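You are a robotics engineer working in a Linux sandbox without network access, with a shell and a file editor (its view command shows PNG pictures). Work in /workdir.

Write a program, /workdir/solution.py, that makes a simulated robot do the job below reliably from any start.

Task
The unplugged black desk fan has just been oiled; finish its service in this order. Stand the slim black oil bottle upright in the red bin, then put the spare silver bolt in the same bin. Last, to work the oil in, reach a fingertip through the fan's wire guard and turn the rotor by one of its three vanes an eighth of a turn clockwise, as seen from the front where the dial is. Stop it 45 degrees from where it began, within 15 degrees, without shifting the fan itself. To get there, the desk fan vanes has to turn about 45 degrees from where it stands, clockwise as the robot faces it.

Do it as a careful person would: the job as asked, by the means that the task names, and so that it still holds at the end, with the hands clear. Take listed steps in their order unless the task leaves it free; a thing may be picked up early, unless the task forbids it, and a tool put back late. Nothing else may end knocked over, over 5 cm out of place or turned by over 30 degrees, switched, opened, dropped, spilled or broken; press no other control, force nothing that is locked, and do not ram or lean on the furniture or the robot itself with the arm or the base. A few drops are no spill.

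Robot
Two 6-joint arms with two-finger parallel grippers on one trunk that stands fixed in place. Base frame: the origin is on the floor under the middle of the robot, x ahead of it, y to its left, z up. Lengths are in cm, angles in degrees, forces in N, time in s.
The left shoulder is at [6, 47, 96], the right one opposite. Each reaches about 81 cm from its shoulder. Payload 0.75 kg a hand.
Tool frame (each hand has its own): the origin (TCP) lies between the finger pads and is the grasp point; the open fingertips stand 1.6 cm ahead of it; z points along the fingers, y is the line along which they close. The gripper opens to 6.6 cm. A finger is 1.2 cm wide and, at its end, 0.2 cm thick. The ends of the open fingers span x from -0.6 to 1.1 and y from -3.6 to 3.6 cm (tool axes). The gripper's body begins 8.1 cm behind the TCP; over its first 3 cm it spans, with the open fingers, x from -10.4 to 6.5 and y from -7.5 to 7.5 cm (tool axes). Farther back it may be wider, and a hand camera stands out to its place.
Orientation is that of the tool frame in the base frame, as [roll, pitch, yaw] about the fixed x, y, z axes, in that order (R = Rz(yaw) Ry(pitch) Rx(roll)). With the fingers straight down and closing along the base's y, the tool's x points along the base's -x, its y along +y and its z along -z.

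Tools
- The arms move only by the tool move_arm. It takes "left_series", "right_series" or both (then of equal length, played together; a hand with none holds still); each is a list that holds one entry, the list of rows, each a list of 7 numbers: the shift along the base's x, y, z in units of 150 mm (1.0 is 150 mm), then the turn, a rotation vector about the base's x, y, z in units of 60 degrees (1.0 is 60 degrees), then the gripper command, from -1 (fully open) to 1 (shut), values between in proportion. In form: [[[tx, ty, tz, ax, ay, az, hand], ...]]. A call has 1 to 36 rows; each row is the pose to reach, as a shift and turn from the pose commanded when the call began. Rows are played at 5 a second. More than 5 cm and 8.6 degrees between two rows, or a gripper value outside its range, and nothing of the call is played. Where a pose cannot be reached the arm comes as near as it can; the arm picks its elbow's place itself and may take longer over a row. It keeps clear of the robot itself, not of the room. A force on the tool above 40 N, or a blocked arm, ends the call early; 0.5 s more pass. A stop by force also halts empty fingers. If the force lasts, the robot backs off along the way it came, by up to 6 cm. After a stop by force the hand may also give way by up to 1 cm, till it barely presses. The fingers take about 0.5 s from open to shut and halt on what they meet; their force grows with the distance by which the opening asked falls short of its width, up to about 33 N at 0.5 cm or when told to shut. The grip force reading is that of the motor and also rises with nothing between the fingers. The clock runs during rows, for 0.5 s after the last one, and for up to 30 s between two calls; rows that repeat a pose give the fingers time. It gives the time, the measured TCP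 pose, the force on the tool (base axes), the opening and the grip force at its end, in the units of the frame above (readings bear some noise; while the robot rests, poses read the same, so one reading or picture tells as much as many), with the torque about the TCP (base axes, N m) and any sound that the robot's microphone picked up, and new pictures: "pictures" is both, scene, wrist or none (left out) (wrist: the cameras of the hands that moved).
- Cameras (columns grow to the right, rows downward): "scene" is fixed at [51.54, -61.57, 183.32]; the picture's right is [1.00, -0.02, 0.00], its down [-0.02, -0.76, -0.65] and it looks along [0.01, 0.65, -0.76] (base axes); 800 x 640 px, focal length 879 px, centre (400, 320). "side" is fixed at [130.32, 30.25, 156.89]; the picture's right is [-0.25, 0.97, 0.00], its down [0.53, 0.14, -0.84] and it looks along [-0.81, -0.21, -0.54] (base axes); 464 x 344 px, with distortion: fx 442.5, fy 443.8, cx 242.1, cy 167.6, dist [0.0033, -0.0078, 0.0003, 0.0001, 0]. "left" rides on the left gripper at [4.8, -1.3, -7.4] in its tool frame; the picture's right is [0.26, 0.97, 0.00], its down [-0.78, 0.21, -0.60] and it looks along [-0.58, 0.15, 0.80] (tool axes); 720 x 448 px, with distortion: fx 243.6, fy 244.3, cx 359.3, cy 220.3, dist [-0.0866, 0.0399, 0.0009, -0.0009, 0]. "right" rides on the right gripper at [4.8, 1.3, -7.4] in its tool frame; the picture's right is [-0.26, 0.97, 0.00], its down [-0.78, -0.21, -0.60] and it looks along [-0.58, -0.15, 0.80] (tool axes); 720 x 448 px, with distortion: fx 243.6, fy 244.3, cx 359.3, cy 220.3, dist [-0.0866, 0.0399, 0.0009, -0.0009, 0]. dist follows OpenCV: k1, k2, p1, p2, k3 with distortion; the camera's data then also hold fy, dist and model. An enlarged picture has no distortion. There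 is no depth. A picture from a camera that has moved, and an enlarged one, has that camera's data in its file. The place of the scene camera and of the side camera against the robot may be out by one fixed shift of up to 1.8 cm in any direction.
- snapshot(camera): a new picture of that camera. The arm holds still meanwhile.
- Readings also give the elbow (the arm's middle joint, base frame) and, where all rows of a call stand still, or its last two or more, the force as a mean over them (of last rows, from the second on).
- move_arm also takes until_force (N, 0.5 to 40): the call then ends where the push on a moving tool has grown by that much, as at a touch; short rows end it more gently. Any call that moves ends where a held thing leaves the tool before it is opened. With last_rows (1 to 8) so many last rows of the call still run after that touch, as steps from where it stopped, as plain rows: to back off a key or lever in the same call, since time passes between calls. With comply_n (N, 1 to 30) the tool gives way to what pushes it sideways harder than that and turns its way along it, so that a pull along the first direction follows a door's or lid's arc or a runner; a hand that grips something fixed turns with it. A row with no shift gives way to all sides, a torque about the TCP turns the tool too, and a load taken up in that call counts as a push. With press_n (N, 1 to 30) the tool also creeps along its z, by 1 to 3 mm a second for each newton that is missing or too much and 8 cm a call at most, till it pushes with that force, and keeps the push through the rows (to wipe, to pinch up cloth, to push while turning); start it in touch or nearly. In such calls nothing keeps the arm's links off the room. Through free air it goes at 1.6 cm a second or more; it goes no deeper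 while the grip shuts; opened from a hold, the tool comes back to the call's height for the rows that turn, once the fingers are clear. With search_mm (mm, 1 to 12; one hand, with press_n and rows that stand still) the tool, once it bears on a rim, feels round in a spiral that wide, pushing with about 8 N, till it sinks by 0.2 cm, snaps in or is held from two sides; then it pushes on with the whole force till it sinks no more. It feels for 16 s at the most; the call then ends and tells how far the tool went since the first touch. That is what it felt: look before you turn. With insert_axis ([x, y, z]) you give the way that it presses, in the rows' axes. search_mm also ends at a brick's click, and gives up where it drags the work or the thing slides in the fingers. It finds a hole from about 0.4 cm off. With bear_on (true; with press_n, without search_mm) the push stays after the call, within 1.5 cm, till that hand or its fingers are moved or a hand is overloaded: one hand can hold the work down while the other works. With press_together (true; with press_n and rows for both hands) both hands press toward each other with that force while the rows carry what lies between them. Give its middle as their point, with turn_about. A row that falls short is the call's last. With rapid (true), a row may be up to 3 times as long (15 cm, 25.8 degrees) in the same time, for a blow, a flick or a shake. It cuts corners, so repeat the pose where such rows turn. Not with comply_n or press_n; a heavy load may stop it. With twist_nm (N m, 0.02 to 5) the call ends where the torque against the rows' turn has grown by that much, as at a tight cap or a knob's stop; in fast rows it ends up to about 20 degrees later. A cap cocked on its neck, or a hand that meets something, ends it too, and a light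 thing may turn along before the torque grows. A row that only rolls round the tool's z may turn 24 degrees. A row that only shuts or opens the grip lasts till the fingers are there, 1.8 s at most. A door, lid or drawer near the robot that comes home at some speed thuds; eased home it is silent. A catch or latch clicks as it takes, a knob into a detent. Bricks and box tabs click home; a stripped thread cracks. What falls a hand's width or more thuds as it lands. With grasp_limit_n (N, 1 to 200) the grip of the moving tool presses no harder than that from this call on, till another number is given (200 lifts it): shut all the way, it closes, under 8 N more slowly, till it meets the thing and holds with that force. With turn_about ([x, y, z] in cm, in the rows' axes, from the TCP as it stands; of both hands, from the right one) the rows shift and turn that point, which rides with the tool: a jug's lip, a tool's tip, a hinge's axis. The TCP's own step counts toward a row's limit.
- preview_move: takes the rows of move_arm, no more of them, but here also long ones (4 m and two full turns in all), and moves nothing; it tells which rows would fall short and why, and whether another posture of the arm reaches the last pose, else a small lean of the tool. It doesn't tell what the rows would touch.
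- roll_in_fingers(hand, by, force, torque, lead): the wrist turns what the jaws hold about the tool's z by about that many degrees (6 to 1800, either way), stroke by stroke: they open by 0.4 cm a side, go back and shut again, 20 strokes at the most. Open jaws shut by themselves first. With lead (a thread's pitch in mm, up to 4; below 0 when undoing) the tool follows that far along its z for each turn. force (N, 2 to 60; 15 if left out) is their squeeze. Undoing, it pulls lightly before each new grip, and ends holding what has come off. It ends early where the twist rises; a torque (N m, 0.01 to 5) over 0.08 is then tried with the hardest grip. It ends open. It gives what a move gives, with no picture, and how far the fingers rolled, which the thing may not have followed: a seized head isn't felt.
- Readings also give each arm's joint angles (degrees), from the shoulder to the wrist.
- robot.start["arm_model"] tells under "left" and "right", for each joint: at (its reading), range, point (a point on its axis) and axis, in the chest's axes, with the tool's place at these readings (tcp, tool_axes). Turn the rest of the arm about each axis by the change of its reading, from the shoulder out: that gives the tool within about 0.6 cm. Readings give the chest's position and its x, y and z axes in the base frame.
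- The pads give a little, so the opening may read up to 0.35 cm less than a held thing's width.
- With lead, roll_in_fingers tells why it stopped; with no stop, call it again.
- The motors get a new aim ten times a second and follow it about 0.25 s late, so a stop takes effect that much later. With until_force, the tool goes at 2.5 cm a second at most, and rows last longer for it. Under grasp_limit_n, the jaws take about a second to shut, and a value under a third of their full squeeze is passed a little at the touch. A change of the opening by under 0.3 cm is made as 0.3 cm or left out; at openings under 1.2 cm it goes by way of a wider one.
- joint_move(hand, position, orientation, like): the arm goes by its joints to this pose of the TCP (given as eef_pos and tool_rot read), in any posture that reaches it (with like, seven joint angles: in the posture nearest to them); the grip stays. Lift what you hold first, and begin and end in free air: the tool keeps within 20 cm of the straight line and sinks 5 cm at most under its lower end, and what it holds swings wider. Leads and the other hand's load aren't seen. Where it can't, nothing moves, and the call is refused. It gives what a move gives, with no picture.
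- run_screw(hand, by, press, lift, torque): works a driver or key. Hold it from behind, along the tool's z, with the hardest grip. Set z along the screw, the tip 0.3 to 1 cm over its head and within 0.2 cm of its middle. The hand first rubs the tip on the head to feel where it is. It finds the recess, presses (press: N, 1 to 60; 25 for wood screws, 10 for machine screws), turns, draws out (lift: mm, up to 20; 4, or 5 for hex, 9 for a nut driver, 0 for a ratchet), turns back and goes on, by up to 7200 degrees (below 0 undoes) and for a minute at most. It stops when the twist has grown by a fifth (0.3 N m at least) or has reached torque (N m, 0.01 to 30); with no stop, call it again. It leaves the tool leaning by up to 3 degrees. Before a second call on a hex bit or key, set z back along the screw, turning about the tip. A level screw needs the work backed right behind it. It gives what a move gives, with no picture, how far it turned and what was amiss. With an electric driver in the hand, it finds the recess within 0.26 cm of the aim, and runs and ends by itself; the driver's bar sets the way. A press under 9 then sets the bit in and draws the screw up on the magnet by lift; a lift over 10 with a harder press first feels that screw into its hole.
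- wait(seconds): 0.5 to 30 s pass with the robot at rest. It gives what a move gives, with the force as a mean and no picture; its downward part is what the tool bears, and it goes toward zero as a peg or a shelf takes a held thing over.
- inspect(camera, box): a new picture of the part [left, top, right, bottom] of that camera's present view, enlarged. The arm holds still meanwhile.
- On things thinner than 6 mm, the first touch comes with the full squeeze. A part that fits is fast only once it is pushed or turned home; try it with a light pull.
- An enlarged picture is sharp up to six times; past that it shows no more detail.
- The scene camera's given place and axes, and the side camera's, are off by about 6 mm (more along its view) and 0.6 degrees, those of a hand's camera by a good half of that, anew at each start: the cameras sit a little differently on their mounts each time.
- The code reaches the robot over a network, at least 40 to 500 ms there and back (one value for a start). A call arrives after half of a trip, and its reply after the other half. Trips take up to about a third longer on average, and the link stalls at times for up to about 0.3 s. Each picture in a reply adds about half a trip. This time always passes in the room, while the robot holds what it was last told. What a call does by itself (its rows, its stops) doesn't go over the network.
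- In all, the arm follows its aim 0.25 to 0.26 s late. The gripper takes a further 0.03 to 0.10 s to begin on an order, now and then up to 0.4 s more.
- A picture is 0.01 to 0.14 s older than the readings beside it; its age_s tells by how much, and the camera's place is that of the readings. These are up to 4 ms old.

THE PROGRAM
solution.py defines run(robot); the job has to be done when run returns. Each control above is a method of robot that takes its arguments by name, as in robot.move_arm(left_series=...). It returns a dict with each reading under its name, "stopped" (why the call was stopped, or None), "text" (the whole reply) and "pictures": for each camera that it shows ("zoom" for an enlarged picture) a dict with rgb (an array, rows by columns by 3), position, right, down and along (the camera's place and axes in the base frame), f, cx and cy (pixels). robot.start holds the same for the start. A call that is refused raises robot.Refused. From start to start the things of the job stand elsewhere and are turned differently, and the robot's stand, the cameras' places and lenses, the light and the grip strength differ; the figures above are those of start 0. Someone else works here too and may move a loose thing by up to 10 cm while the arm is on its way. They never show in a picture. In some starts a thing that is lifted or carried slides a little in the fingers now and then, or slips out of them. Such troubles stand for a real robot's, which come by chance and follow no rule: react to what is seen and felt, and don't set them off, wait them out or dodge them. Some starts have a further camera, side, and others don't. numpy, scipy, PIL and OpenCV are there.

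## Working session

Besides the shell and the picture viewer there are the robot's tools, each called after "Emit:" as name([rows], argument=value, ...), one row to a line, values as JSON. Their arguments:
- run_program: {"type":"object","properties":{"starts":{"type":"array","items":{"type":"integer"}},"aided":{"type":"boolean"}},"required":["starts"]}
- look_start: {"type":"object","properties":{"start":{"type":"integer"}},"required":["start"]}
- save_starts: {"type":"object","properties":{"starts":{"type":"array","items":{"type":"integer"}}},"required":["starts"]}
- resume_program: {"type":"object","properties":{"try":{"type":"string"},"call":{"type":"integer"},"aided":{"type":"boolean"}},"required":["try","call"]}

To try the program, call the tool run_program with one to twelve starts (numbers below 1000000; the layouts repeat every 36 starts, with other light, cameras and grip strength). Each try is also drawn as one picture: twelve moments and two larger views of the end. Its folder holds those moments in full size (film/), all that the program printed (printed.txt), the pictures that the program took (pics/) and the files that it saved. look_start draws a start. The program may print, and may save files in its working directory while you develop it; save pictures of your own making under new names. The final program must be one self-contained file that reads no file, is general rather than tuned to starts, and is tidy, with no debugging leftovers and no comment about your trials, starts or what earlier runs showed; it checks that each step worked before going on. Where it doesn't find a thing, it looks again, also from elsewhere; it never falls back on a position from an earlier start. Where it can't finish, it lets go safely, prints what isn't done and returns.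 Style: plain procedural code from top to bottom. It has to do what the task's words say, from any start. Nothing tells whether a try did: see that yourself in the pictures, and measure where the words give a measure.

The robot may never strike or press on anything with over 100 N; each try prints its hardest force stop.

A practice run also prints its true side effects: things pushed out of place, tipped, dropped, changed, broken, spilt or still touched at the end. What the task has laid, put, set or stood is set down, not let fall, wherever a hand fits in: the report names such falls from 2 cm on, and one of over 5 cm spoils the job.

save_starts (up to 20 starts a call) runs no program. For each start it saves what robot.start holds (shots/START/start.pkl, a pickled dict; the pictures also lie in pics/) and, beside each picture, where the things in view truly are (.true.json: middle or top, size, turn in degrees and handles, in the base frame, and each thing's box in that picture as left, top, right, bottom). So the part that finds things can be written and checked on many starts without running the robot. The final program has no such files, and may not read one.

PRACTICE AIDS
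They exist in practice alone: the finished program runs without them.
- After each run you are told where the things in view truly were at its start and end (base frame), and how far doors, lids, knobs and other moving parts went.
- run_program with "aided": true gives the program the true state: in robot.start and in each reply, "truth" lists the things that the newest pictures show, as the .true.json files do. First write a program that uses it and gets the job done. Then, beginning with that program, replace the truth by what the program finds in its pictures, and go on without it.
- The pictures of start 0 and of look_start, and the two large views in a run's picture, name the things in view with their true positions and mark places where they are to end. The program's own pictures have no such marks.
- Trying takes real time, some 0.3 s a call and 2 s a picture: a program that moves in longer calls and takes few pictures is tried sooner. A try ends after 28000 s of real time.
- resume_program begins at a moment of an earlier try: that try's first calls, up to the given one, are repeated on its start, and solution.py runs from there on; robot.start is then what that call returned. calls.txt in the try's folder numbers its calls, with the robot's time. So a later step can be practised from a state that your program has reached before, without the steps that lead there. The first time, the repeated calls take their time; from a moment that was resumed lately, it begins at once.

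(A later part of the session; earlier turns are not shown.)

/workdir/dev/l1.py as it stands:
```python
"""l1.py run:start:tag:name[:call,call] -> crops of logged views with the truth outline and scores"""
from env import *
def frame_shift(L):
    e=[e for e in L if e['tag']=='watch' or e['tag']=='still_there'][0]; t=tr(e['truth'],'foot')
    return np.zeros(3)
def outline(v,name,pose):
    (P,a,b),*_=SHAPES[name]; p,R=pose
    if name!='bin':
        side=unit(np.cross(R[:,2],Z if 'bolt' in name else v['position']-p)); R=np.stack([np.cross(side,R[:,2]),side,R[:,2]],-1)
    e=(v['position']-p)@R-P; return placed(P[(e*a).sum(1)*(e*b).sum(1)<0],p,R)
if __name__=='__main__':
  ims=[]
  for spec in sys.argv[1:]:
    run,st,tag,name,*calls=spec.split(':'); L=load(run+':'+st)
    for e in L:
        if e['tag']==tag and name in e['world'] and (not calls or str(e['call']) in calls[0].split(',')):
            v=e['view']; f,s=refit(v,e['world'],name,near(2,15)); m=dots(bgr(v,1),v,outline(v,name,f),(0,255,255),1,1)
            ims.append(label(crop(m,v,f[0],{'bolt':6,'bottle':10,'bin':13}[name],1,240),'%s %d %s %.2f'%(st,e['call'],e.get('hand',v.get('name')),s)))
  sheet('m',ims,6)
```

Emit:
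run_program(starts=[1,2,3,4,6,7,8,13], aided=true)

```text
start 1: the program ran to its end; ended at 507 s after 220 calls; force stops 0; side effects: none; picture: runs/024_start1/film.png
truly, at the start (base frame, cm): sealed contact oil bottle middle [50.1, -9.5, 91.5], turned 113.0 degrees; rework bin top [55.3, 12.7, 85.3], turned 121.0 degrees; bolt middle [52.4, -19.7, 85.9], turned 49.0 degrees; rework bin middle [55.3, 12.7, 88.0], turned 121.0 degrees; desk fan vanes middle [69.3, -20.0, 111.5], turned to -0.0 degrees (shut 0.0, open 180.0)
truly, at the end (base frame, cm): sealed contact oil bottle middle [59.9, 14.2, 91.8], turned 86.0 degrees; rework bin top [55.3, 12.7, 85.3], turned 121.0 degrees; bolt middle [55.3, 10.3, 86.2], turned -64.0 degrees; rework bin middle [55.3, 12.7, 88.0], turned 121.0 degrees; desk fan vanes middle [69.4, -20.1, 111.5], turned to 41.4 degrees (shut 0.0, open 180.0); desk fan speed dial middle [66.5, -20.1, 89.7], turned to 0.0 degrees (shut 0.0, open 120.0); desk fan middle [73.6, -20.0, 104.9], turned -89.0 degrees
truly, parts that move: desk fan vanes turns from 0 (shut) to 180 (open) degrees: -0 at the start, -0 to 41.4 on the way, 41.4 at the end; desk fan speed dial turns from 0 (shut) to 120 (open) degrees: 0 at the start, 0 to 0 on the way, 0 at the end; programming jig power switch turns from -7 (shut) to 7 (open) degrees: -7 at the start, -7 to -7 on the way, -7 at the end; programming jig flash key slides from 0 (shut) to 3 (open) mm: -0 at the start, -0 to -0 on the way, -0 at the end; programming jig test key slides from 0 (shut) to 3 (open) mm: -0 at the start, -0 to -0 on the way, -0 at the end; insulation tester power switch turns from -7 (shut) to 7 (open) degrees: -7 at the start, -7 to -7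 on the way, -7 at the end; programming jig clamp turns from 0 (shut) to 80 (open) degrees: -0 at the start, -0 to -0 on the way, -0 at the end; insulation tester hood turns from 0 (shut) to 80 (open) degrees: -0 at the start, -0 to -0 on the way, -0 at the end
Done: bottle and bolt are in the bin, and the rotor has turned by 41 degrees.
wall 1787 cpu 120 pics 61

start 2: the program ran to its end; ended at 515 s after 232 calls; force stops 0; side effects: none; picture: runs/024_start2/film.png
truly, at the start (base frame, cm): sealed contact oil bottle middle [52.6, -9.8, 91.5], turned -23.0 degrees; rework bin top [61.0, 18.0, 85.3], turned -45.0 degrees; bolt middle [55.5, -19.8, 85.9], turned 169.0 degrees; rework bin middle [61.0, 18.0, 88.0], turned -45.0 degrees; desk fan vanes middle [69.3, -20.0, 111.5], turned to -0.0 degrees (shut 0.0, open 180.0)
truly, at the end (base frame, cm): sealed contact oil bottle middle [65.2, 20.9, 91.8], turned -9.0 degrees; rework bin top [61.0, 18.0, 85.3], turned -44.0 degrees; bolt middle [62.4, 17.1, 86.2], turned 145.0 degrees; rework bin middle [61.0, 18.0, 88.0], turned -44.0 degrees; desk fan vanes middle [69.4, -20.1, 111.5], turned to 39.4 degrees (shut 0.0, open 180.0); desk fan speed dial middle [66.6, -20.1, 89.7], turned to 0.0 degrees (shut 0.0, open 120.0); desk fan middle [73.6, -20.0, 104.9], turned -89.0 degrees
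truly, parts that move: desk fan vanes turns from 0 (shut) to 180 (open) degrees: -0 at the start, -0 to 39.4 on the way, 39.4 at the end; desk fan speed dial turns from 0 (shut) to 120 (open) degrees: 0 at the start, 0 to 0 on the way, 0 at the end; insulation tester power switch turns from -7 (shut) to 7 (open) degrees: -7 at the start, -7 to -7 on the way, -7 at the end; programming jig power switch turns from -7 (shut) to 7 (open) degrees: -7 at the start, -7 to -7 on the way, -7 at the end; programming jig flash key slides from 0 (shut) to 3 (open) mm: -0 at the start, -0 to -0 on the way, -0 at the end; programming jig test key slides from 0 (shut) to 3 (open) mm: -0 at the start, -0 to -0 on the way, -0 at the end; programming jig clamp turns from 0 (shut) to 80 (open) degrees: -0 at the start, -0 to -0 on the way, -0 at the end; insulation tester hood turns from 0 (shut) to 80 (open) degrees: -0 at the start, -0 to -0 on the way, -0 at the end
Done: bottle and bolt are in the bin, and the rotor has turned by 39 degrees.
wall 1805 cpu 151 pics 67

start 3: the program ran to its end; ended at 508 s after 222 calls; force stops 0; side effects: none; picture: runs/024_start3/film.png
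truly, at the start (base frame, cm): sealed contact oil bottle middle [51.2, -13.0, 91.5], turned 49.0 degrees; rework bin top [56.9, 12.6, 85.3], turned 113.0 degrees; bolt middle [50.5, -21.2, 85.9], turned 73.0 degrees; rework bin middle [56.9, 12.6, 88.0], turned 113.0 degrees; desk fan vanes middle [69.3, -25.0, 111.5], turned to -0.0 degrees (shut 0.0, open 180.0)
truly, at the end (base frame, cm): sealed contact oil bottle middle [61.5, 14.0, 91.8], turned 56.0 degrees; rework bin top [56.9, 12.6, 85.3], turned 114.0 degrees; bolt middle [57.3, 12.0, 86.2], turned -68.0 degrees; rework bin middle [56.9, 12.6, 88.0], turned 114.0 degrees; desk fan vanes middle [69.4, -25.0, 111.5], turned to 44.4 degrees (shut 0.0, open 180.0); desk fan speed dial middle [66.5, -25.0, 89.7], turned to 0.0 degrees (shut 0.0, open 120.0); desk fan middle [73.5, -25.0, 104.9], turned -90.0 degrees
truly, parts that move: desk fan vanes turns from 0 (shut) to 180 (open) degrees: -0 at the start, -0 to 44.4 on the way, 44.4 at the end; desk fan speed dial turns from 0 (shut) to 120 (open) degrees: 0 at the start, 0 to 0 on the way, 0 at the end; programming jig power switch turns from -7 (shut) to 7 (open) degrees: -7 at the start, -7 to -7 on the way, -7 at the end; programming jig flash key slides from 0 (shut) to 3 (open) mm: -0 at the start, -0 to -0 on the way, -0 at the end; insulation tester power switch turns from -7 (shut) to 7 (open) degrees: -7 at the start, -7 to -7 on the way, -7 at the end; programming jig test key slides from 0 (shut) to 3 (open) mm: -0 at the start, -0 to -0 on the way, -0 at the end; insulation tester voltage dial turns from -70 (shut) to 70 (open) degrees: -70 at the start, -70 to -70 on the way, -70 at the end; programming jig clamp turns from 0 (shut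) to 80 (open) degrees: -0 at the start, -0 to -0 on the way, -0 at the end
Done: bottle and bolt are in the bin, and the rotor has turned by 44 degrees.
wall 1719 cpu 124 pics 61

start 4: the program ran to its end; ended at 532 s after 251 calls; force stops 0; side effects: none; picture: runs/024_start4/film.png
truly, at the start (base frame, cm): sealed contact oil bottle middle [50.0, -13.6, 91.5], turned 174.0 degrees; rework bin top [60.6, 10.3, 85.3], turned 118.0 degrees; bolt middle [59.1, -12.5, 85.9], turned -87.0 degrees; rework bin middle [60.6, 10.3, 88.0], turned 118.0 degrees; desk fan vanes middle [69.3, -15.0, 111.5], turned to -0.0 degrees (shut 0.0, open 180.0)
truly, at the end (base frame, cm): sealed contact oil bottle middle [66.0, 9.8, 91.8], turned -167.0 degrees; rework bin top [60.6, 10.3, 85.3], turned 118.0 degrees; bolt middle [58.7, 10.9, 88.1], turned 69.0 degrees; rework bin middle [60.6, 10.3, 88.0], turned 118.0 degrees; desk fan vanes middle [69.4, -15.1, 111.5], turned to 37.4 degrees (shut 0.0, open 180.0); desk fan speed dial middle [66.6, -15.1, 89.7], turned to 0.0 degrees (shut 0.0, open 120.0); desk fan middle [73.6, -15.0, 104.9], turned -89.0 degrees
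truly, parts that move: desk fan vanes turns from 0 (shut) to 180 (open) degrees: -0 at the start, -0 to 37.4 on the way, 37.4 at the end; desk fan speed dial turns from 0 (shut) to 120 (open) degrees: 0 at the start, 0 to 0 on the way, 0 at the end; insulation tester power switch turns from -7 (shut) to 7 (open) degrees: -7 at the start, -7 to -7 on the way, -7 at the end; programming jig flash key slides from 0 (shut) to 3 (open) mm: -0 at the start, -0 to -0 on the way, -0 at the end; programming jig power switch turns from -7 (shut) to 7 (open) degrees: -7 at the start, -7 to -7 on the way, -7 at the end; programming jig test key slides from 0 (shut) to 3 (open) mm: -0 at the start, -0 to -0 on the way, -0 at the end; programming jig clamp turns from 0 (shut) to 80 (open) degrees: -0 at the start, -0 to -0 on the way, -0 at the end; insulation tester hood turns from 0 (shut) to 80 (open) degrees: -0 at the start, -0 to -0 on the way, -0 at the end
Done: bottle and bolt are in the bin, and the rotor has turned by 38 degrees.
wall 1860 cpu 148 pics 67

start 6: the program ran to its end; ended at 532 s after 255 calls; force stops 0; side effects: none; picture: runs/024_start6/film.png
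truly, at the start (base frame, cm): sealed contact oil bottle middle [58.5, -15.5, 91.5], turned 109.0 degrees; rework bin top [59.6, 15.6, 85.3], turned 149.0 degrees; bolt middle [56.7, -20.5, 85.9], turned -168.0 degrees; rework bin middle [59.6, 15.6, 88.0], turned 149.0 degrees; desk fan vanes middle [69.3, -20.0, 111.5], turned to -0.0 degrees (shut 0.0, open 180.0)
truly, at the end (base frame, cm): sealed contact oil bottle middle [59.3, 10.5, 91.8], turned 166.0 degrees; rework bin top [59.6, 15.6, 85.3], turned 149.0 degrees; bolt middle [62.4, 18.7, 86.2], turned 154.0 degrees; rework bin middle [59.6, 15.6, 88.0], turned 149.0 degrees; desk fan vanes middle [69.4, -20.0, 111.5], turned to 44.9 degrees (shut 0.0, open 180.0); desk fan speed dial middle [66.5, -20.1, 89.7], turned to 0.0 degrees (shut 0.0, open 120.0); desk fan middle [73.5, -20.0, 104.9], turned -90.0 degrees
truly, parts that move: desk fan vanes turns from 0 (shut) to 180 (open) degrees: -0 at the start, -0 to 44.9 on the way, 44.9 at the end; desk fan speed dial turns from 0 (shut) to 120 (open) degrees: 0 at the start, 0 to 0 on the way, 0 at the end; insulation tester power switch turns from -7 (shut) to 7 (open) degrees: -7 at the start, -7 to -7 on the way, -7 at the end; programming jig power switch turns from -7 (shut) to 7 (open) degrees: -7 at the start, -7 to -7 on the way, -7 at the end; programming jig flash key slides from 0 (shut) to 3 (open) mm: -0 at the start, -0 to -0 on the way, -0 at the end; programming jig test key slides from 0 (shut) to 3 (open) mm: -0 at the start, -0 to -0 on the way, -0 at the end; programming jig clamp turns from 0 (shut) to 80 (open) degrees: -0 at the start, -0 to -0 on the way, -0 at the end; insulation tester hood turns from 0 (shut) to 80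 (open) degrees: -0 at the start, -0 to -0 on the way, -0 at the end
Done: bottle and bolt are in the bin, and the rotor has turned by 44 degrees.
wall 1937 cpu 142 pics 67

start 7: the program ran to its end; ended at 618 s after 245 calls; force stops 0; side effects: none; picture: runs/024_start7/film.png
truly, at the start (base frame, cm): sealed contact oil bottle middle [51.5, -14.6, 91.5], turned -51.0 degrees; rework bin top [55.4, 8.0, 85.3], turned -46.0 degrees; bolt middle [56.4, -25.4, 85.9], turned -31.0 degrees; rework bin middle [55.4, 8.0, 88.0], turned -46.0 degrees; desk fan vanes middle [69.3, -20.0, 111.5], turned to -0.0 degrees (shut 0.0, open 180.0)
truly, at the end (base frame, cm): sealed contact oil bottle middle [53.7, 3.2, 91.8], turned -25.0 degrees; rework bin top [55.4, 8.0, 85.3], turned -46.0 degrees; bolt middle [60.1, 9.4, 86.2], turned 137.0 degrees; rework bin middle [55.4, 8.0, 88.0], turned -46.0 degrees; desk fan vanes middle [69.4, -20.0, 111.5], turned to 41.3 degrees (shut 0.0, open 180.0); desk fan speed dial middle [66.5, -20.0, 89.7], turned to 0.0 degrees (shut 0.0, open 120.0); desk fan middle [73.5, -20.0, 104.9], turned -90.0 degrees
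truly, parts that move: desk fan vanes turns from 0 (shut) to 180 (open) degrees: -0 at the start, -0 to 41.3 on the way, 41.3 at the end; desk fan speed dial turns from 0 (shut) to 120 (open) degrees: 0 at the start, 0 to 0 on the way, 0 at the end; insulation tester power switch turns from -7 (shut) to 7 (open) degrees: -7 at the start, -7 to -7 on the way, -7 at the end; programming jig power switch turns from -7 (shut) to 7 (open) degrees: -7 at the start, -7 to -7 on the way, -7 at the end; programming jig flash key slides from 0 (shut) to 3 (open) mm: -0 at the start, -0 to -0 on the way, -0 at the end; programming jig test key slides from 0 (shut) to 3 (open) mm: -0 at the start, -0 to -0 on the way, -0 at the end; insulation tester voltage dial turns from -70 (shut) to 70 (open) degrees: -70 at the start, -70 to -70 on the way, -70 at the end; programming jig clamp turns from 0 (shut) to 80 (open) degrees: -0 at the start, -0 to -0 on the way, -0 at the end
Done: bottle and bolt are in the bin, and the rotor has turned by 41 degrees.
wall 2048 cpu 165 pics 72

start 8: the program ran to its end; ended at 515 s after 229 calls; force stops 0; side effects: none; picture: runs/024_start8/film.png
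truly, at the start (base frame, cm): sealed contact oil bottle middle [50.7, -4.8, 91.5], turned -174.0 degrees; rework bin top [60.5, 5.1, 85.3], turned -175.0 degrees; bolt middle [50.7, -24.0, 85.9], turned 52.0 degrees; rework bin middle [60.5, 5.1, 88.0], turned -175.0 degrees; desk fan vanes middle [69.3, -20.0, 111.5], turned to -0.0 degrees (shut 0.0, open 180.0)
truly, at the end (base frame, cm): sealed contact oil bottle middle [59.6, 0.4, 91.8], turned -120.0 degrees; rework bin top [60.5, 5.1, 85.3], turned -175.0 degrees; bolt middle [60.1, 7.5, 88.1], turned 167.0 degrees; rework bin middle [60.5, 5.1, 88.0], turned -175.0 degrees; desk fan vanes middle [69.4, -20.0, 111.5], turned to 48.6 degrees (shut 0.0, open 180.0); desk fan speed dial middle [66.5, -20.0, 89.7], turned to 0.0 degrees (shut 0.0, open 120.0); desk fan middle [73.5, -20.0, 104.9], turned -90.0 degrees
truly, parts that move: desk fan vanes turns from 0 (shut) to 180 (open) degrees: -0 at the start, -0 to 48.6 on the way, 48.6 at the end; desk fan speed dial turns from 0 (shut) to 120 (open) degrees: 0 at the start, 0 to 0 on the way, 0 at the end; insulation tester power switch turns from -7 (shut) to 7 (open) degrees: -7 at the start, -7 to -7 on the way, -7 at the end; programming jig power switch turns from -7 (shut) to 7 (open) degrees: -7 at the start, -7 to -7 on the way, -7 at the end; programming jig flash key slides from 0 (shut) to 3 (open) mm: -0 at the start, -0 to -0 on the way, -0 at the end; programming jig test key slides from 0 (shut) to 3 (open) mm: -0 at the start, -0 to -0 on the way, -0 at the end; programming jig clamp turns from 0 (shut) to 80 (open) degrees: -0 at the start, -0 to -0 on the way, -0 at the end; insulation tester hood turns from 0 (shut) to 80 (open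) degrees: -0 at the start, -0 to -0 on the way, -0 at the end
Done: bottle and bolt are in the bin, and the rotor has turned by 48 degrees.
wall 1720 cpu 154 pics 63

start 13: the program ran to its end; ended at 478 s after 228 calls; force stops 0; side effects: none; picture: runs/024_start13/film.png
truly, at the start (base frame, cm): sealed contact oil bottle middle [51.5, -7.0, 91.5], turned 177.0 degrees; rework bin top [61.1, 4.6, 85.3], turned -78.0 degrees; bolt middle [56.2, -14.5, 85.9], turned -83.0 degrees; rework bin middle [61.1, 4.6, 88.0], turned -78.0 degrees; desk fan vanes middle [69.3, -20.0, 111.5], turned to -0.0 degrees (shut 0.0, open 180.0)
truly, at the end (base frame, cm): sealed contact oil bottle middle [64.9, 7.0, 91.8], turned -168.0 degrees; rework bin top [61.1, 4.6, 85.3], turned -78.0 degrees; bolt middle [60.3, 1.2, 85.9], turned 34.0 degrees; rework bin middle [61.1, 4.6, 88.0], turned -78.0 degrees; desk fan vanes middle [69.4, -20.1, 111.5], turned to 41.1 degrees (shut 0.0, open 180.0); desk fan speed dial middle [66.5, -20.1, 89.7], turned to 0.0 degrees (shut 0.0, open 120.0); desk fan middle [73.6, -20.0, 104.9], turned -89.0 degrees
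truly, parts that move: desk fan vanes turns from 0 (shut) to 180 (open) degrees: -0 at the start, -0 to 41.1 on the way, 41.1 at the end; desk fan speed dial turns from 0 (shut) to 120 (open) degrees: 0 at the start, 0 to 0 on the way, 0 at the end; insulation tester power switch turns from -7 (shut) to 7 (open) degrees: -7 at the start, -7 to -7 on the way, -7 at the end; programming jig power switch turns from -7 (shut) to 7 (open) degrees: -7 at the start, -7 to -7 on the way, -7 at the end; programming jig flash key slides from 0 (shut) to 3 (open) mm: -0 at the start, -0 to -0 on the way, -0 at the end; programming jig test key slides from 0 (shut) to 3 (open) mm: -0 at the start, -0 to -0 on the way, -0 at the end; programming jig clamp turns from 0 (shut) to 80 (open) degrees: -0 at the start, -0 to -0 on the way, -0 at the end; insulation tester hood turns from 0 (shut) to 80 (open) degrees: -0 at the start, -0 to -0 on the way, -0 at the end
Done: bottle and bolt are in the bin, and the rotor has turned by 41 degrees.
wall 1629 cpu 118 pics 61
```

```bash
cd /workdir; for s in 4 8 13; do echo "=== $s"; grep -v "guard d\|find \(bin\|foot\)\|CAL" runs/024_start$s/trace.txt | cut -c1-150 | tail -n +4; done
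```

```text
=== 4
[31 117s]  find bolt [ 60.  -13.1  85.8] d[ 0.9 -0.6 -0.1] yaw 94  -0.07 -0.26 0.52 0.07
[31 117s]  plan bottle left direct 1.07 [  1.8  74.  -17.8  88.3   2.2  -4.5   0.   71.7 -33.4  29.7]
[31 117s]  plan bottle right relay 0.55 [  1.1  30.  -27.2  42.4  53.6  -3.9   0.   65.8 -28.3 -18.7]
[33 144s]  still bottle True [ 51.1 -13.9  91.5] d[ 1.1 -0.3  0. ] moved [0.4 0.5 0. ] 0.28
[35 148s]  still bottle True [ 50.9 -13.9  91.5] d[ 0.9 -0.3  0. ] moved [-0.2 -0.   0. ] 0.28
[39 154s] PICK bottle (array([0.9, 0. , 0.9]), 'ax -130') w 3.15
[39 154s]  plan bottle right relay 0.46 [   1.7  -19.7  -49.  -172.7   53.7   -3.8    0.    41.    29.7   13.6]
[50 171s]  touch 1.59 off [0.2 0.2 1.6] tips z 92.59 [1.1, -0.1, -1.1] w 3.13
[53 176s] PUT bottle [53.9 -3.6 93.1] w 5.23
[59 186s]  find bottle [54.4 -3.3 91.5] d[ 0.7 -0.1  0. ] yaw 43  0.13 0.32 0.28 0.24
[59 186s]  find bolt [ 59.6 -12.8  85.8] d[ 0.5 -0.3 -0.1] yaw 90  -0.12 0.26 0.53 0.08
[59 186s]  plan bottle left direct 0.51 [ 1.7 54.1 22.2 -1.9 -1.9 -4.1  0.1 73.1 -7.4 46.2]
[61 212s]  still bottle True [54.1 -3.2 91.5] d[ 0.4 -0.   0. ] moved [-0.3  0.1  0. ] 0.15
[63 215s]  still bottle True [54.  -3.1 91.5] d[0.3 0.1 0. ] moved [-0.1  0.1  0. ] 0.16
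[67 222s] PICK bottle (array([1.7, 0. , 1. ]), 'ax -149') w 3.21
[67 222s]  plan bottle left direct 0.17 [  1.4 -12.4 -20.9  38.3  -1.9  -4.3   0.   65.9 -25.3  28.8]
[71 229s]  watch [ 66.1  10.4 100.8] d[ 0.4  0.  -0.1] tilt 2 w 3.21
[98 255s]  touch -0.02 off [ 0.1 -0.4  0.2] tips z 92.42 [-4.6, 2.5, -0.9] w 3.13
[101 261s] PUT bottle [66.2 10.1 92. ] w 5.23
[107 270s]  find bottle [67.   9.7 91.5] d[ 1.  -0.1 -0.3] yaw -57  0.16 0.03 0.20 0.11
[107 270s]  find bolt [ 59.7 -12.9  85.8] d[ 0.6 -0.4 -0.1] yaw 91  -0.08 0.31 0.54 0.04
[107 270s]  plan bolt right direct 4.46 [ -1.2  23.    8.8 143.6  -2.7   5.8   0.9  55.  -16.2  16.8]
[107 270s]  plan bolt right relay 1.74 [ -1.2  22.4   9.  -49.8  52.6  -0.7   0.   31.8  -5.5  81.6]
[109 297s]  still bolt True [ 59.6 -12.7  85.8] d[ 0.5 -0.2 -0.1] moved [-0.   0.1  0. ] 0.64
[111 300s]  still bolt True [ 59.6 -12.7  85.8] d[ 0.5 -0.2 -0.1] moved [-0.   0.1  0. ] 0.62
[120 308s]  touch 0.56 off [0.1 0.1 0.6] tips z 85.11 [0.6, -0.5, -1.7] w 3.4
[122 310s]  pinch [ 0.   0.1 -0.3] tips z 85.09 roll -0.27 w 1.51
[124 313s] PICK bolt (array([-0.5,  0. ,  1.4]), 'ax 160') w 0.84
[124 313s]  plan bolt right relay 0.85 [  0.5  75.2  10.2 137.2  52.6  -0.9   0.   32.2  -6.8  80.8]
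[140 333s]  touch -0.32 off [ 0.2  0.  -0.3] tips z 85.10 [16.1, 16.1, -0.7] w 0.84
[143 339s] PUT bolt [52.8 -0.8 85.8] w 2.44
[149 349s]  find bottle [66.9  9.7 91.5] d[ 0.9 -0.1 -0.3] yaw -57  0.15 0.06 0.20 0.11
[149 349s]  find bolt [52.6 -0.7 85.8] d[0.5 0.  0. ] yaw -34  0.40 0.38 0.54 0.18
[149 349s]  plan bolt left direct 1.85 [  -1.2   27.5    9.8 -138.4    1.9    2.6    0.    28.4   -1.5   13.6]
[149 349s]  plan bolt right relay 2.00 [ -1.2  29.7  -4.8 132.7  52.5  -0.8   0.   31.5   1.8  80.6]
[152 381s]  still bolt True [52.3 -0.5 85.8] d[0.2 0.2 0. ] moved [-0.3  0.2  0. ] 0.36
[154 384s]  still bolt True [52.3 -0.4 85.8] d[0.2 0.3 0. ] moved [0. 0. 0.] 0.31
[162 391s]  touch 0.4 off [ 0.  -0.3  0.4] tips z 85.30 [3.3, -2.9, -1.4] w 3.38
[164 393s]  pinch [-0.1 -0.2 -0.1] tips z 85.29 roll -0.07 w 1.53
[166 396s] PICK bolt (array([ 1. , -0. ,  1.7]), 'ax 30') w 0.84
[166 396s]  plan bolt left direct 1.26 [  -0.4   -2.4  -43.4 -164.3    2.     2.8    0.    26.6   -2.9   20.7]
[170 406s]  watch [57.9 10.5 96.7] d[-0.2  0.2  1.1] tilt 83 w 0.84
[193 427s]  touch 1.31 off [ 0.6 -0.2  1.3] tips z 89.45 [18.7, -14.2, 6.5] w 0.84
[196 434s] PUT bolt [58.5 10.3 89.3] w 2.44
[202 442s]  find bottle [66.9  9.6 91.5] d[ 0.9 -0.2 -0.3] yaw -58  0.15 0.06 0.21 0.11
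[202 442s]  find bolt [64.8 10.8 85.8] d[ 6.1 -0.1 -2.2] yaw -141  0.14 -0.08 -0.07 -0.08
[203 460s] FACE [ 70.  -15.2 111.5] [-1.5 -1.1 -0.2] vane 1.0 true -0.0
[251 532s] FACE [ 70.  -15.2 111.5] [ 0.6 -0.4 -0.2] vane -37.0 true 37.4
=== 8
[30 120s]  find bolt [ 50.3 -23.9  85.8] d[-0.4  0.1 -0.1] yaw -122  0.18 0.20 0.47 0.07
[30 120s]  plan bottle left direct 0.67 [  1.7  54.7 -24.3 -60.4   1.9   4.2   0.   74.8  17.4 -30. ]
[30 120s]  plan bottle right direct 0.93 [  1.8  71.7  30.6 -71.2   1.2   4.4   0.   56.3 -40.9 -24.4]
[32 146s]  still bottle True [51.  -5.5 91.5] d[ 0.3 -0.7  0. ] moved [ 0.  -0.2  0. ] 0.32
[34 149s]  still bottle True [50.8 -5.1 91.5] d[ 0.1 -0.3  0. ] moved [-0.2  0.4  0. ] 0.28
[38 156s] PICK bottle (array([1.7, 0. , 1. ]), 'ax -150') w 3.25
[38 156s]  plan bottle left direct 0.34 [  0.9  64.8 -34.4 -97.3   2.    4.3   0.   71.6  34.9  -7.7]
[42 163s]  watch [ 59.8   0.2 100.3] d[ 0.6 -0.5  0. ] tilt 3 w 3.11
[67 187s]  touch 0.1 off [0.3 0.  0.2] tips z 92.41 [8.8, -8.9, -1.3] w 3.11
[70 193s] PUT bottle [59.8  0.  92. ] w 5.21
[76 201s]  find bottle [60.1 -0.4 91.5] d[ 0.5 -0.8 -0.3] yaw -22  0.08 0.06 0.26 0.16
[76 201s]  find bolt [ 50.2 -23.8  85.8] d[-0.5  0.2 -0.1] yaw -123  0.17 0.22 0.46 0.08
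[76 201s]  plan bolt right relay 1.20 [  0.2   6.8   6.8 110.7  51.5  -0.6   0.   31.5   1.3  90.2]
[78 229s]  still bolt True [ 50.8 -24.3  85.8] d[ 0.1 -0.3 -0.1] moved [ 0.6 -0.5  0. ] 0.47
[80 232s]  still bolt True [ 50.9 -24.4  85.8] d[ 0.2 -0.4 -0.1] moved [ 0.1 -0.1  0. ] 0.27
[90 241s]  touch 0.1 off [0.1 0.1 0.1] tips z 85.08 [4.1, 1.2, 0.6] w 3.36
[92 242s]  pinch [ 0.2 -0.2 -0. ] tips z 85.12 roll -0.03 w 1.57
[94 246s] PICK bolt (array([ 0.3, -0. ,  1. ]), 'ax -170') w 0.84
[94 246s]  plan bolt right relay 1.08 [ -1.1  46.8 -45.9  33.3  51.5  -0.4   0.   31.3   3.   89.7]
[109 264s]  touch -0.09 off [ 0.3  0.3 -0.1] tips z 85.26 [10.4, 9.5, 0.5] w 0.84
[112 269s] PUT bolt [51.8 -0.1 86. ] w 2.42
[118 278s]  find bottle [63.7  2.4 91.5] d[ 4.1  2.  -0.3] yaw -21  -0.21 0.13 -0.02 -0.16
[118 278s]  find bolt [51.7  0.7 85.8] d[-0.1  0.  -0.1] yaw 130  0.35 0.21 0.22 0.10
[118 278s]  plan bolt left direct 3.18 [   0.6   40.3   -8.6 -151.     0.7   -3.     0.    36.2    1.6   -1.4]
[118 278s]  plan bolt right relay 2.34 [  0.1  30.1  -1.4 148.8  51.6  -0.4   0.   30.9  -0.5 -85.5]
[120 308s]  still bolt True [51.9  0.3 85.8] d[ 0.1 -0.4 -0.1] moved [ 0.2 -0.4  0. ] 0.24
[122 310s]  still bolt True [51.8  0.4 85.8] d[ 0.  -0.3 -0.1] moved [-0.   0.1  0. ] 0.18
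[131 318s]  touch 0.63 off [ 0.3 -0.1  0.6] tips z 85.45 [-5.7, 4.6, -2.4] w 3.39
[133 320s]  pinch [ 0.2  0.1 -0.1] tips z 85.46 roll 0.10 w 1.47
[135 323s] PICK bolt (array([0.1, 0. , 1.4]), 'ax -138') w 0.84
[135 323s]  plan bolt left direct 2.00 [ 0.5 53.4 42.6 47.9  0.4 -2.9  0.  32.9  4.5 -5.8]
[139 332s]  watch [60.4  7.  96.6] d[ 0.5 -0.5  0.2] tilt 77 w 0.84
[164 355s]  touch 0.04 off [ 0.6 -0.5  0. ] tips z 87.79 [12.6, -10.9, 2.5] w 0.84
[167 360s] PUT bolt [61.1  6.8 88.4] w 2.45
[173 369s]  find bottle [62.8  1.8 91.5] d[ 3.2  1.4 -0.3] yaw -21  -0.00 0.14 0.16 -0.01
[173 369s]  find bolt None   0.01 0.10 -0.06 0.08
[177 399s]  find bottle [59.8 -0.2 91.5] d[ 0.2 -0.6 -0.3] yaw -21  0.15 0.25 0.08 0.12 0.26 0.17
[177 399s]  find bolt [62.1  4.4 85. ] d[ 2.  -3.1 -3.1] yaw -21  0.25 0.31 0.37 0.42 -0.06 0.02
[181 444s] FACE [ 69.7 -20.6 111.4] [ 0.3 -0.4 -0. ] vane 0.0 true -0.0
[229 515s] FACE [ 69.6 -20.7 111.4] [-0.9  0.   0.2] vane -48.0 true 48.6
=== 13
[31 126s]  find bolt [ 56.6 -14.6  85.8] d[ 0.4 -0.1 -0.1] yaw 94  -0.29 0.31 0.16 -0.11
[31 126s]  plan bottle left direct 0.73 [  1.8  57.4 -23.3   1.1  -1.9   4.3   0.   21.4  24.2  41.5]
[31 126s]  plan bottle right direct 1.33 [  1.8  65.9  37.6   4.1   2.3  -3.4   0.   73.9 -42.5 -39.2]
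[33 151s]  still bottle True [51.8 -7.2 91.5] d[ 0.3 -0.2  0. ] moved [-0.1 -0.1  0. ] 0.32
[35 154s]  still bottle True [51.7 -6.9 91.5] d[0.2 0.1 0. ] moved [-0.1  0.3  0. ] 0.30
[39 161s] PICK bottle (array([ 1.8, -0. ,  1. ]), 'ax -152') w 3.24
[39 161s]  plan bottle left direct 0.29 [  1.4  58.7  40.6  10.7  -1.9   4.2   0.   71.3 -37.2  12.1]
[43 169s]  watch [ 65.4   7.7 100. ] d[ 0.2  0.1 -0. ] tilt 0 w 3.24
[68 192s]  touch -0.04 off [-0.1 -0.3  0. ] tips z 92.40 [-15.3, 6.2, -2.0] w 3.22
[71 197s] PUT bottle [65.1  7.1 91.8] w 5.22
[77 206s]  find bottle [65.5  7.1 91.5] d[ 0.6  0.1 -0.3] yaw -56  0.18 -0.01 0.21 0.09
[77 206s]  find bolt [ 56.6 -14.6  85.8] d[ 0.4 -0.1 -0.1] yaw 95  0.08 0.30 0.20 -0.10
[77 206s]  plan bolt right direct 3.41 [  -1.2   20.5   20.5 -172.7    0.1   -5.2    0.5   49.3   -5.3   11.5]
[77 206s]  plan bolt right relay 1.57 [  -1.1   17.     5.1   40.4   52.    -4.4    0.    27.9   -1.2 -100.4]
[79 232s]  still bolt True [ 56.7 -14.5  85.8] d[ 0.5 -0.  -0.1] moved [0.1 0.  0. ] 0.45
[81 235s]  still bolt True [ 56.7 -14.5  85.8] d[ 0.5  0.  -0.1] moved [-0.  0.  0.] 0.46
[90 243s]  touch 0.38 off [-0.  -0.   0.4] tips z 85.04 [-14.3, -9.2, -4.0] w 3.4
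[92 245s]  pinch [ 0.   0.  -0.2] tips z 85.02 roll 0.24 w 1.52
[94 248s] PICK bolt (array([ 1.4, -0. ,  1.2]), 'ax 12') w 0.84
[94 248s]  plan bolt right relay 1.16 [  -0.6   65.9  -30.1    4.9   51.8   -4.5    0.    26.4   -1.5 -100. ]
[112 274s]  touch -0.4 off [ 0.1  0.4 -0.4] tips z 84.96 [-5.6, -5.5, -1.3] w 0.84
[115 280s] PUT bolt [51.9 -4.1 85.6] w 2.44
[121 288s]  find bottle [65.4  7.2 91.5] d[ 0.5  0.2 -0.3] yaw -55  0.18 0.04 0.21 0.09
[121 288s]  find bolt [51.5 -3.9 85.8] d[0.2 0.4 0. ] yaw -40  0.30 0.45 0.53 -0.04
[121 288s]  plan bolt left direct 2.38 [ -1.2  32.3  10.6 172.6  -0.7  -3.    0.   37.5   0.7  -1.5]
[121 288s]  plan bolt right direct 3.81 [ -1.2  26.  -15.3 -64.8   1.   -4.9   0.6  48.2  -8.4  19.5]
[121 288s]  plan bolt right relay 1.94 [ -1.2  22.4  -6.3 161.6  51.7  -4.    0.   28.1   1.   80.3]
[124 321s]  still bolt True [51.4 -4.  85.8] d[0.1 0.3 0. ] moved [-0.  -0.1  0. ] 0.37
[126 323s]  still bolt True [51.4 -4.  85.8] d[0.1 0.3 0. ] moved [ 0. -0.  0.] 0.36
[135 331s]  touch 0.47 off [ 0.1 -0.1  0.5] tips z 85.31 [14.7, -19.9, 3.3] w 3.38
[137 333s]  pinch [-0.2 -0.2 -0.1] tips z 85.33 roll -0.10 w 1.54
[139 337s] PICK bolt (array([ 1. , -0. ,  1.8]), 'ax 35') w 0.84
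[139 337s]  plan bolt left direct 1.51 [   0.1   64.5  -47.4 -180.     3.2   -3.2    0.    43.4   -3.3  -36.9]
[144 349s]  watch [59.1  1.1 96.6] d[0.2 0.1 0.1] tilt 107 w 0.82
[169 372s]  touch 0.13 off [ 0.5 -0.   0.1] tips z 88.23 [11.5, -8.9, 1.7] w 0.84
[172 378s] PUT bolt [59.5  0.8 88.2] w 2.44
[178 387s]  find bottle [65.4  7.2 91.5] d[ 0.5  0.2 -0.3] yaw -56  0.18 0.06 0.21 0.09
[178 387s]  find bolt [60.8  1.3 85.8] d[ 0.5  0.1 -0.1] yaw -147  0.35 0.16 0.48 0.07
[180 407s] FACE [ 69.8 -19.9 111.4] [ 0.1 -1.3  0.1] vane 1.0 true -0.0
[228 478s] FACE [ 69.8 -20.  111.4] [-1.5 -0.9  0.6] vane -40.0 true 41.1
```

View /workdir/runs/024_start13/film.png

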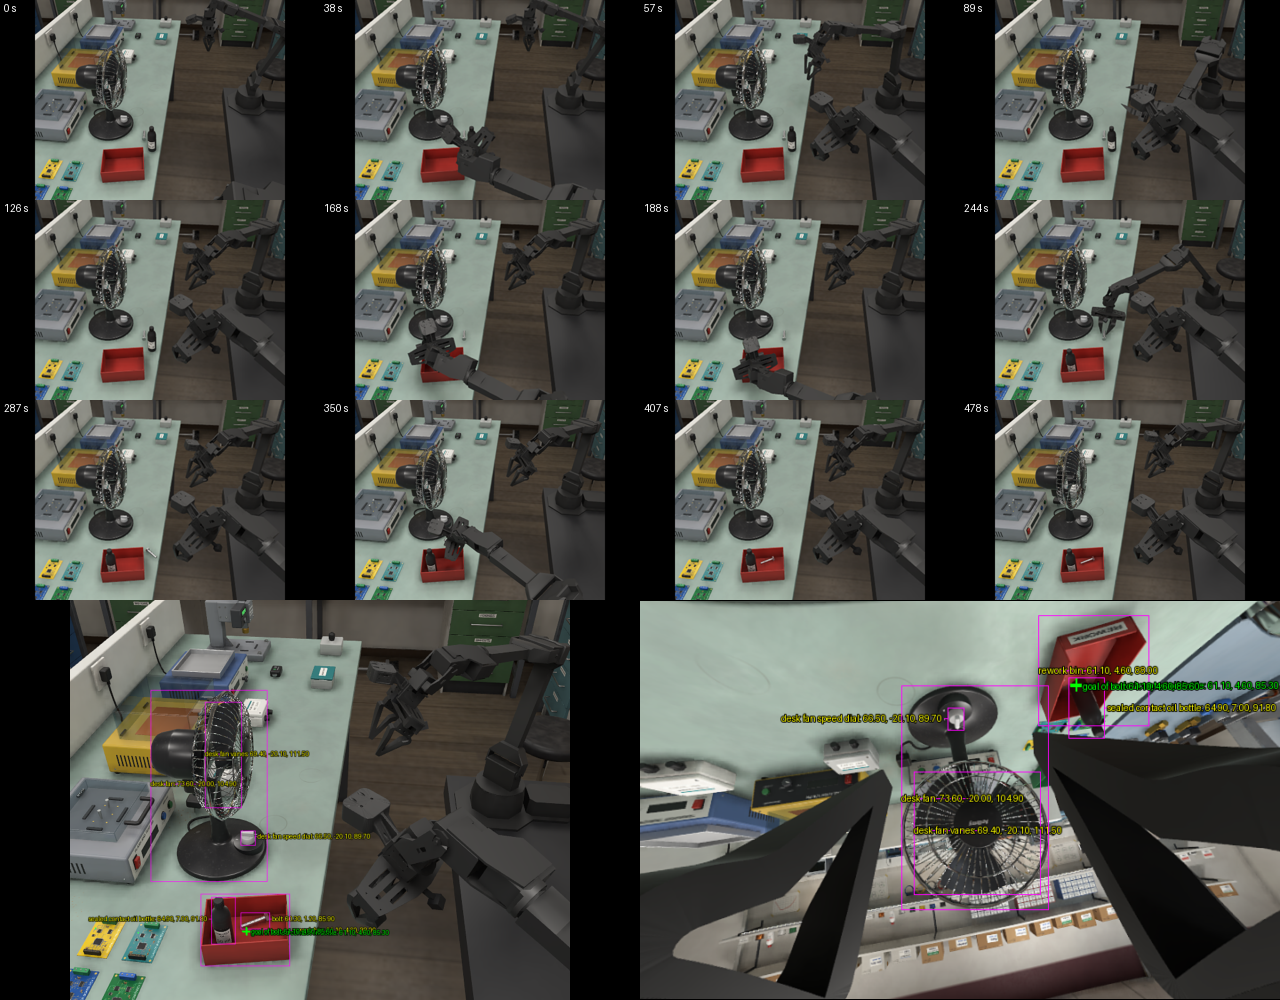

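```bash
cd /workdir && for s in 1 2 3 6 7; do echo "=== $s"; grep  "PICK\|touch\|watch\|pinch\|False\|None  \|STOP\|SOUND" runs/024_start$s/trace.txt | cut -c1-110 ; done; for s in 1 2 3 4 6 7 8 13; do grep "guard d2.1" runs/024_start$s/trace.txt | cut -c1-120; done
```

```text
=== 1
[38 162s] PICK bottle (array([-1.1,  0. ,  1. ]), 'ax -29') w 3.26
[43 177s]  watch [60.  13.6 98.6] d[ 0.1 -0.7  0.1] tilt 5 w 3.26
[64 201s]  touch 0.09 off [-0.1  0.9  0.1] tips z 92.36 [13.8, -5.8, 2.0] w 3.26
[87 259s]  touch -0.02 off [0.1 0.1 0.1] tips z 85.09 [-14.1, -7.1, -2.9] w 3.4
[89 261s]  pinch [ 0.1  0.1 -0.1] tips z 84.98 roll -0.02 w 1.53
[91 265s] PICK bolt (array([ 0.5, -0. ,  0.8]), 'ax -11') w 0.85
[105 285s]  touch 0.0 off [0.2 0.1 0. ] tips z 85.06 [3.0, 2.1, -0.2] w 0.82
[128 342s]  touch 0.43 off [ 0.1 -0.3  0.4] tips z 85.32 [-5.9, 7.5, -0.5] w 3.33
[130 344s]  pinch [-0.1 -0.1 -0. ] tips z 85.34 roll -0.07 w 1.53
[132 348s] PICK bolt (array([ 0.3, -0. ,  1.4]), 'ax -142') w 0.85
[137 361s]  watch [54.3 10.2 94.6] d[-0.1 -0.3 -0. ] tilt 17 w 0.82
[161 388s]  touch None off [ 0.5 -0.  -0. ] tips z 86.24 [-7.3, 4.8, -2.4] w 0.82
=== 2
[37 154s] PICK bottle (array([1.9, 0. , 0.7]), 'ax -161') w 3.12
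[41 162s]  watch [65.1 20.9 99.6] d[ 0.2 -0.1 -0. ] tilt 1 w 3.12
[65 186s]  touch -0.1 off [ 0.   0.  -0.1] tips z 92.42 [-1.0, -1.1, -1.6] w 3.12
[88 242s]  touch 0.13 off [0.1 0.  0.2] tips z 85.07 [-9.8, -5.0, 0.5] w 3.44
[90 245s]  pinch [ 0.1  0.  -0. ] tips z 85.08 roll 0.04 w 1.48
[92 248s] PICK bolt (array([-0.5, -0. ,  1.4]), 'ax 158') w 0.84
[107 267s]  touch -0.3 off [ 0.2  0.2 -0.3] tips z 85.21 [-10.9, -12.5, -3.2] w 0.84
[120 313s]  still bolt False [53.4  4.1 85.8] d[-2.8  7.1 -0.1] moved [0. 0. 0.] -0.10
[123 318s] PICK bolt None w 3.4
[140 366s]  touch 0.57 off [ 0.2 -0.2  0.6] tips z 85.26 [-10.1, 11.4, -1.3] w 3.4
[142 368s]  pinch [ 0.  -0.  -0.1] tips z 85.26 roll -0.15 w 1.52
[144 372s] PICK bolt (array([0. , 0. , 1.7]), 'ax 136') w 0.84
[148 379s]  watch [62.2 16.7 95.2] d[ 0.1 -0.  -0.2] tilt 29 w 0.84
[173 403s]  touch 0.03 off [ 0.1 -0.1 -0.1] tips z 86.44 [-6.7, 5.3, -4.9] w 0.84
=== 3
[38 167s] PICK bottle (array([ 2.1, -0. ,  0.7]), 'ax -164') w 3.12
[42 175s]  watch [61.8 15.2 99.5] d[0.5 0.6 0.1] tilt 1 w 3.12
[65 202s]  touch 0.14 off [ 0.1 -0.1  0.2] tips z 92.91 [-11.0, 3.5, -1.9] w 3.12
[88 260s]  touch 0.02 off [ 0.1  0.1 -0. ] tips z 84.91 [0.9, 0.8, 0.1] w 3.43
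[90 263s]  pinch [-0.1  0.   0. ] tips z 84.97 roll -0.05 w 1.51
[92 266s] PICK bolt (array([0.3, 0. , 0.8]), 'ax -8') w 0.83
[107 288s]  touch -0.19 off [ 0.3  0.1 -0.2] tips z 84.82 [3.4, 3.4, -1.7] w 0.83
[129 345s]  touch 0.39 off [ 0.1 -0.1  0.4] tips z 85.30 [0.4, 2.3, -0.2] w 3.38
[131 347s]  pinch [-0. -0. -0.] tips z 85.31 roll 0.02 w 1.48
[133 351s] PICK bolt (array([0.3, 0. , 1.4]), 'ax -36') w 0.83
[137 359s]  watch [57.2 11.9 95.3] d[ 0.8 -0.  -0.2] tilt 21 w 0.83
[163 389s]  touch None off [ 0.3 -0.1 -0.2] tips z 86.02 [1.8, -1.9, -2.1] w 0.83
=== 6
[37 151s] PICK bottle (array([1.2, 0. , 0.8]), 'ax -139') w 3.19
[51 169s]  touch 0.09 off [ 0.2 -0.   0.2] tips z 91.37 [8.8, 10.1, 0.7] w 3.19
[68 220s] PICK bottle (array([-0.8,  0. ,  1.2]), 'ax -42') w 3.31
[72 227s]  watch [ 59.4  10.8 100. ] d[-0.3 -0.  -0.1] tilt 0 w 3.31
[97 251s]  touch -0.0 off [-0.  -0.2  0. ] tips z 92.07 [12.8, -12.3, -1.6] w 3.31
[120 310s]  touch 0.28 off [ 0.1 -0.1  0.3] tips z 85.15 [3.3, 2.7, 1.8] w 3.34
[122 312s]  pinch [-0.1  0.2 -0.1] tips z 85.16 roll 0.10 w 1.53
[124 315s] PICK bolt (array([1.3, 0. , 1.4]), 'ax 18') w 0.85
[141 337s]  touch -0.35 off [ 0.2  0.4 -0.3] tips z 85.32 [9.2, 10.8, 0.5] w 0.83
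[163 387s]  touch 0.41 off [ 0.3 -0.3  0.9] tips z 85.69 [-13.3, 14.9, -1.1] w 3.41
[165 389s]  pinch [ 0.2 -0.3  0.1] tips z 85.83 roll 0.06 w 1.5
[167 392s] PICK bolt (array([0.6, 0. , 1.8]), 'ax 147') w 0.82
[171 399s]  watch [61.8 18.4 95. ] d[-0.3 -0.1 -0. ] tilt 10 w 0.82
[196 423s]  touch None off [ 0.1  0.1 -0.4] tips z 86.14 [10.3, -7.4, 2.0] w 0.82
=== 7
[41 176s] PICK bottle (array([1.9, 0. , 0.7]), 'ax -161') w 3.2
[45 184s]  watch [ 53.8   2.8 100. ] d[ 0.4 -0.5  0.1] tilt 0 w 3.2
[69 214s]  touch 0.13 off [0.1 0.2 0.3] tips z 92.82 [4.2, 4.0, -0.5] w 3.2
[82 261s]  still bolt False [ 56.4 -25.6  85.8] d[-0.  -0.2 -0.1] moved [0. 0. 0.] 0.09
[85 267s] PICK bolt None w 3.39
[93 306s]  still bolt False [ 56.6 -26.   85.8] d[ 0.2 -0.6 -0.1] moved [0. 0. 0.] 0.10
[93 306s] PICK bolt None w 6.59
[111 358s]  touch 0.29 off [0.1 0.1 0.3] tips z 85.20 [-11.5, -6.1, -0.3] w 3.43
[113 360s]  pinch [ 0.1  0.  -0.1] tips z 85.20 roll -0.09 w 1.52
[115 364s] PICK bolt (array([0.4, 0. , 1.1]), 'ax -167') w 0.86
[132 392s]  touch -0.06 off [ 0.4  0.1 -0. ] tips z 85.45 [7.0, 4.4, 2.2] w 0.82
[154 449s]  touch 0.28 off [ 0.1 -0.1  0.4] tips z 85.25 [-15.0, 19.7, -1.3] w 3.39
[156 452s]  pinch [-0.  -0.2 -0.1] tips z 85.22 roll 0.02 w 1.48
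[158 456s] PICK bolt (array([-0. ,  0. ,  1.6]), 'ax 136') w 0.86
[162 464s]  watch [59.7  9.5 94.9] d[ 0.2 -0.4 -0.1] tilt 20 w 0.86
[186 494s]  touch None off [ 0.3 -0.2 -0. ] tips z 86.22 [-8.0, 5.7, -2.1] w 0.82
[211 488s]  guard d2.1 sc 0.46 tip x -1.08 r 10.49 a -54.5 jump 0.06 true [72.1, -20.0, 111.5] [1.0, 0.01, 0.0] 37.9
[223 497s]  guard d2.1 sc 0.50 tip x -0.98 r 10.40 a -53.3 jump 0.21 true [72.1, -20.0, 111.5] [1.0, 0.01, 0.0] 38.9
[213 488s]  guard d2.1 sc 0.45 tip x -0.93 r 10.59 a -57.7 jump 0.10 true [72.0, -25.0, 111.5] [1.0, 0.0, 0.0] 44.2
[242 514s]  guard d2.1 sc 0.45 tip x -1.21 r 10.53 a -54.9 jump 0.04 true [72.1, -15.1, 111.5] [1.0, 0.01, 0.0] 35.9
[246 514s]  guard d2.1 sc 0.41 tip x -0.86 r 10.53 a -58.2 jump 0.09 true [72.0, -20.0, 111.5] [1.0, 0.01, 0.0] 44.8
[236 597s]  guard d2.1 sc 0.47 tip x -1.05 r 10.44 a -56.4 jump 0.10 true [72.0, -20.0, 111.5] [1.0, 0.0, 0.0] 39.2
[220 498s]  guard d2.1 sc 0.42 tip x -1.01 r 10.55 a -55.9 jump 0.07 true [72.1, -20.0, 111.5] [1.0, 0.0, 0.0] 40.2
[219 461s]  guard d2.1 sc 0.40 tip x -1.10 r 10.71 a -58.0 jump 0.20 true [72.1, -20.0, 111.5] [1.0, 0.01, 0.0] 41.1
```

```bash
cd /workdir/dev && python3 l1.py 024:7:still_there:bolt 024:8:still_there:bolt 024:2:still_there:bolt && grep "still bolt" ../runs/024_start*/trace.txt | awk '{print $NF}' | sort -n | tr '\n' ' '; echo; grep "still bottle" ../runs/024_start*/trace.txt | awk '{print $NF}' | sort -n | tr '\n' ' '
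```

```text
-0.10 0.09 0.10 0.18 0.21 0.23 0.24 0.25 0.27 0.27 0.29 0.31 0.34 0.34 0.35 0.36 0.36 0.36 0.37 0.38 0.39 0.39 0.41 0.41 0.41 0.44 0.44 0.45 0.45 0.46 0.46 0.46 0.47 0.47 0.48 0.62 0.64 
0.08 0.11 0.15 0.16 0.19 0.19 0.24 0.25 0.28 0.28 0.28 0.30 0.32 0.32 0.33 0.35 0.40 0.41 0.42 0.43 
```

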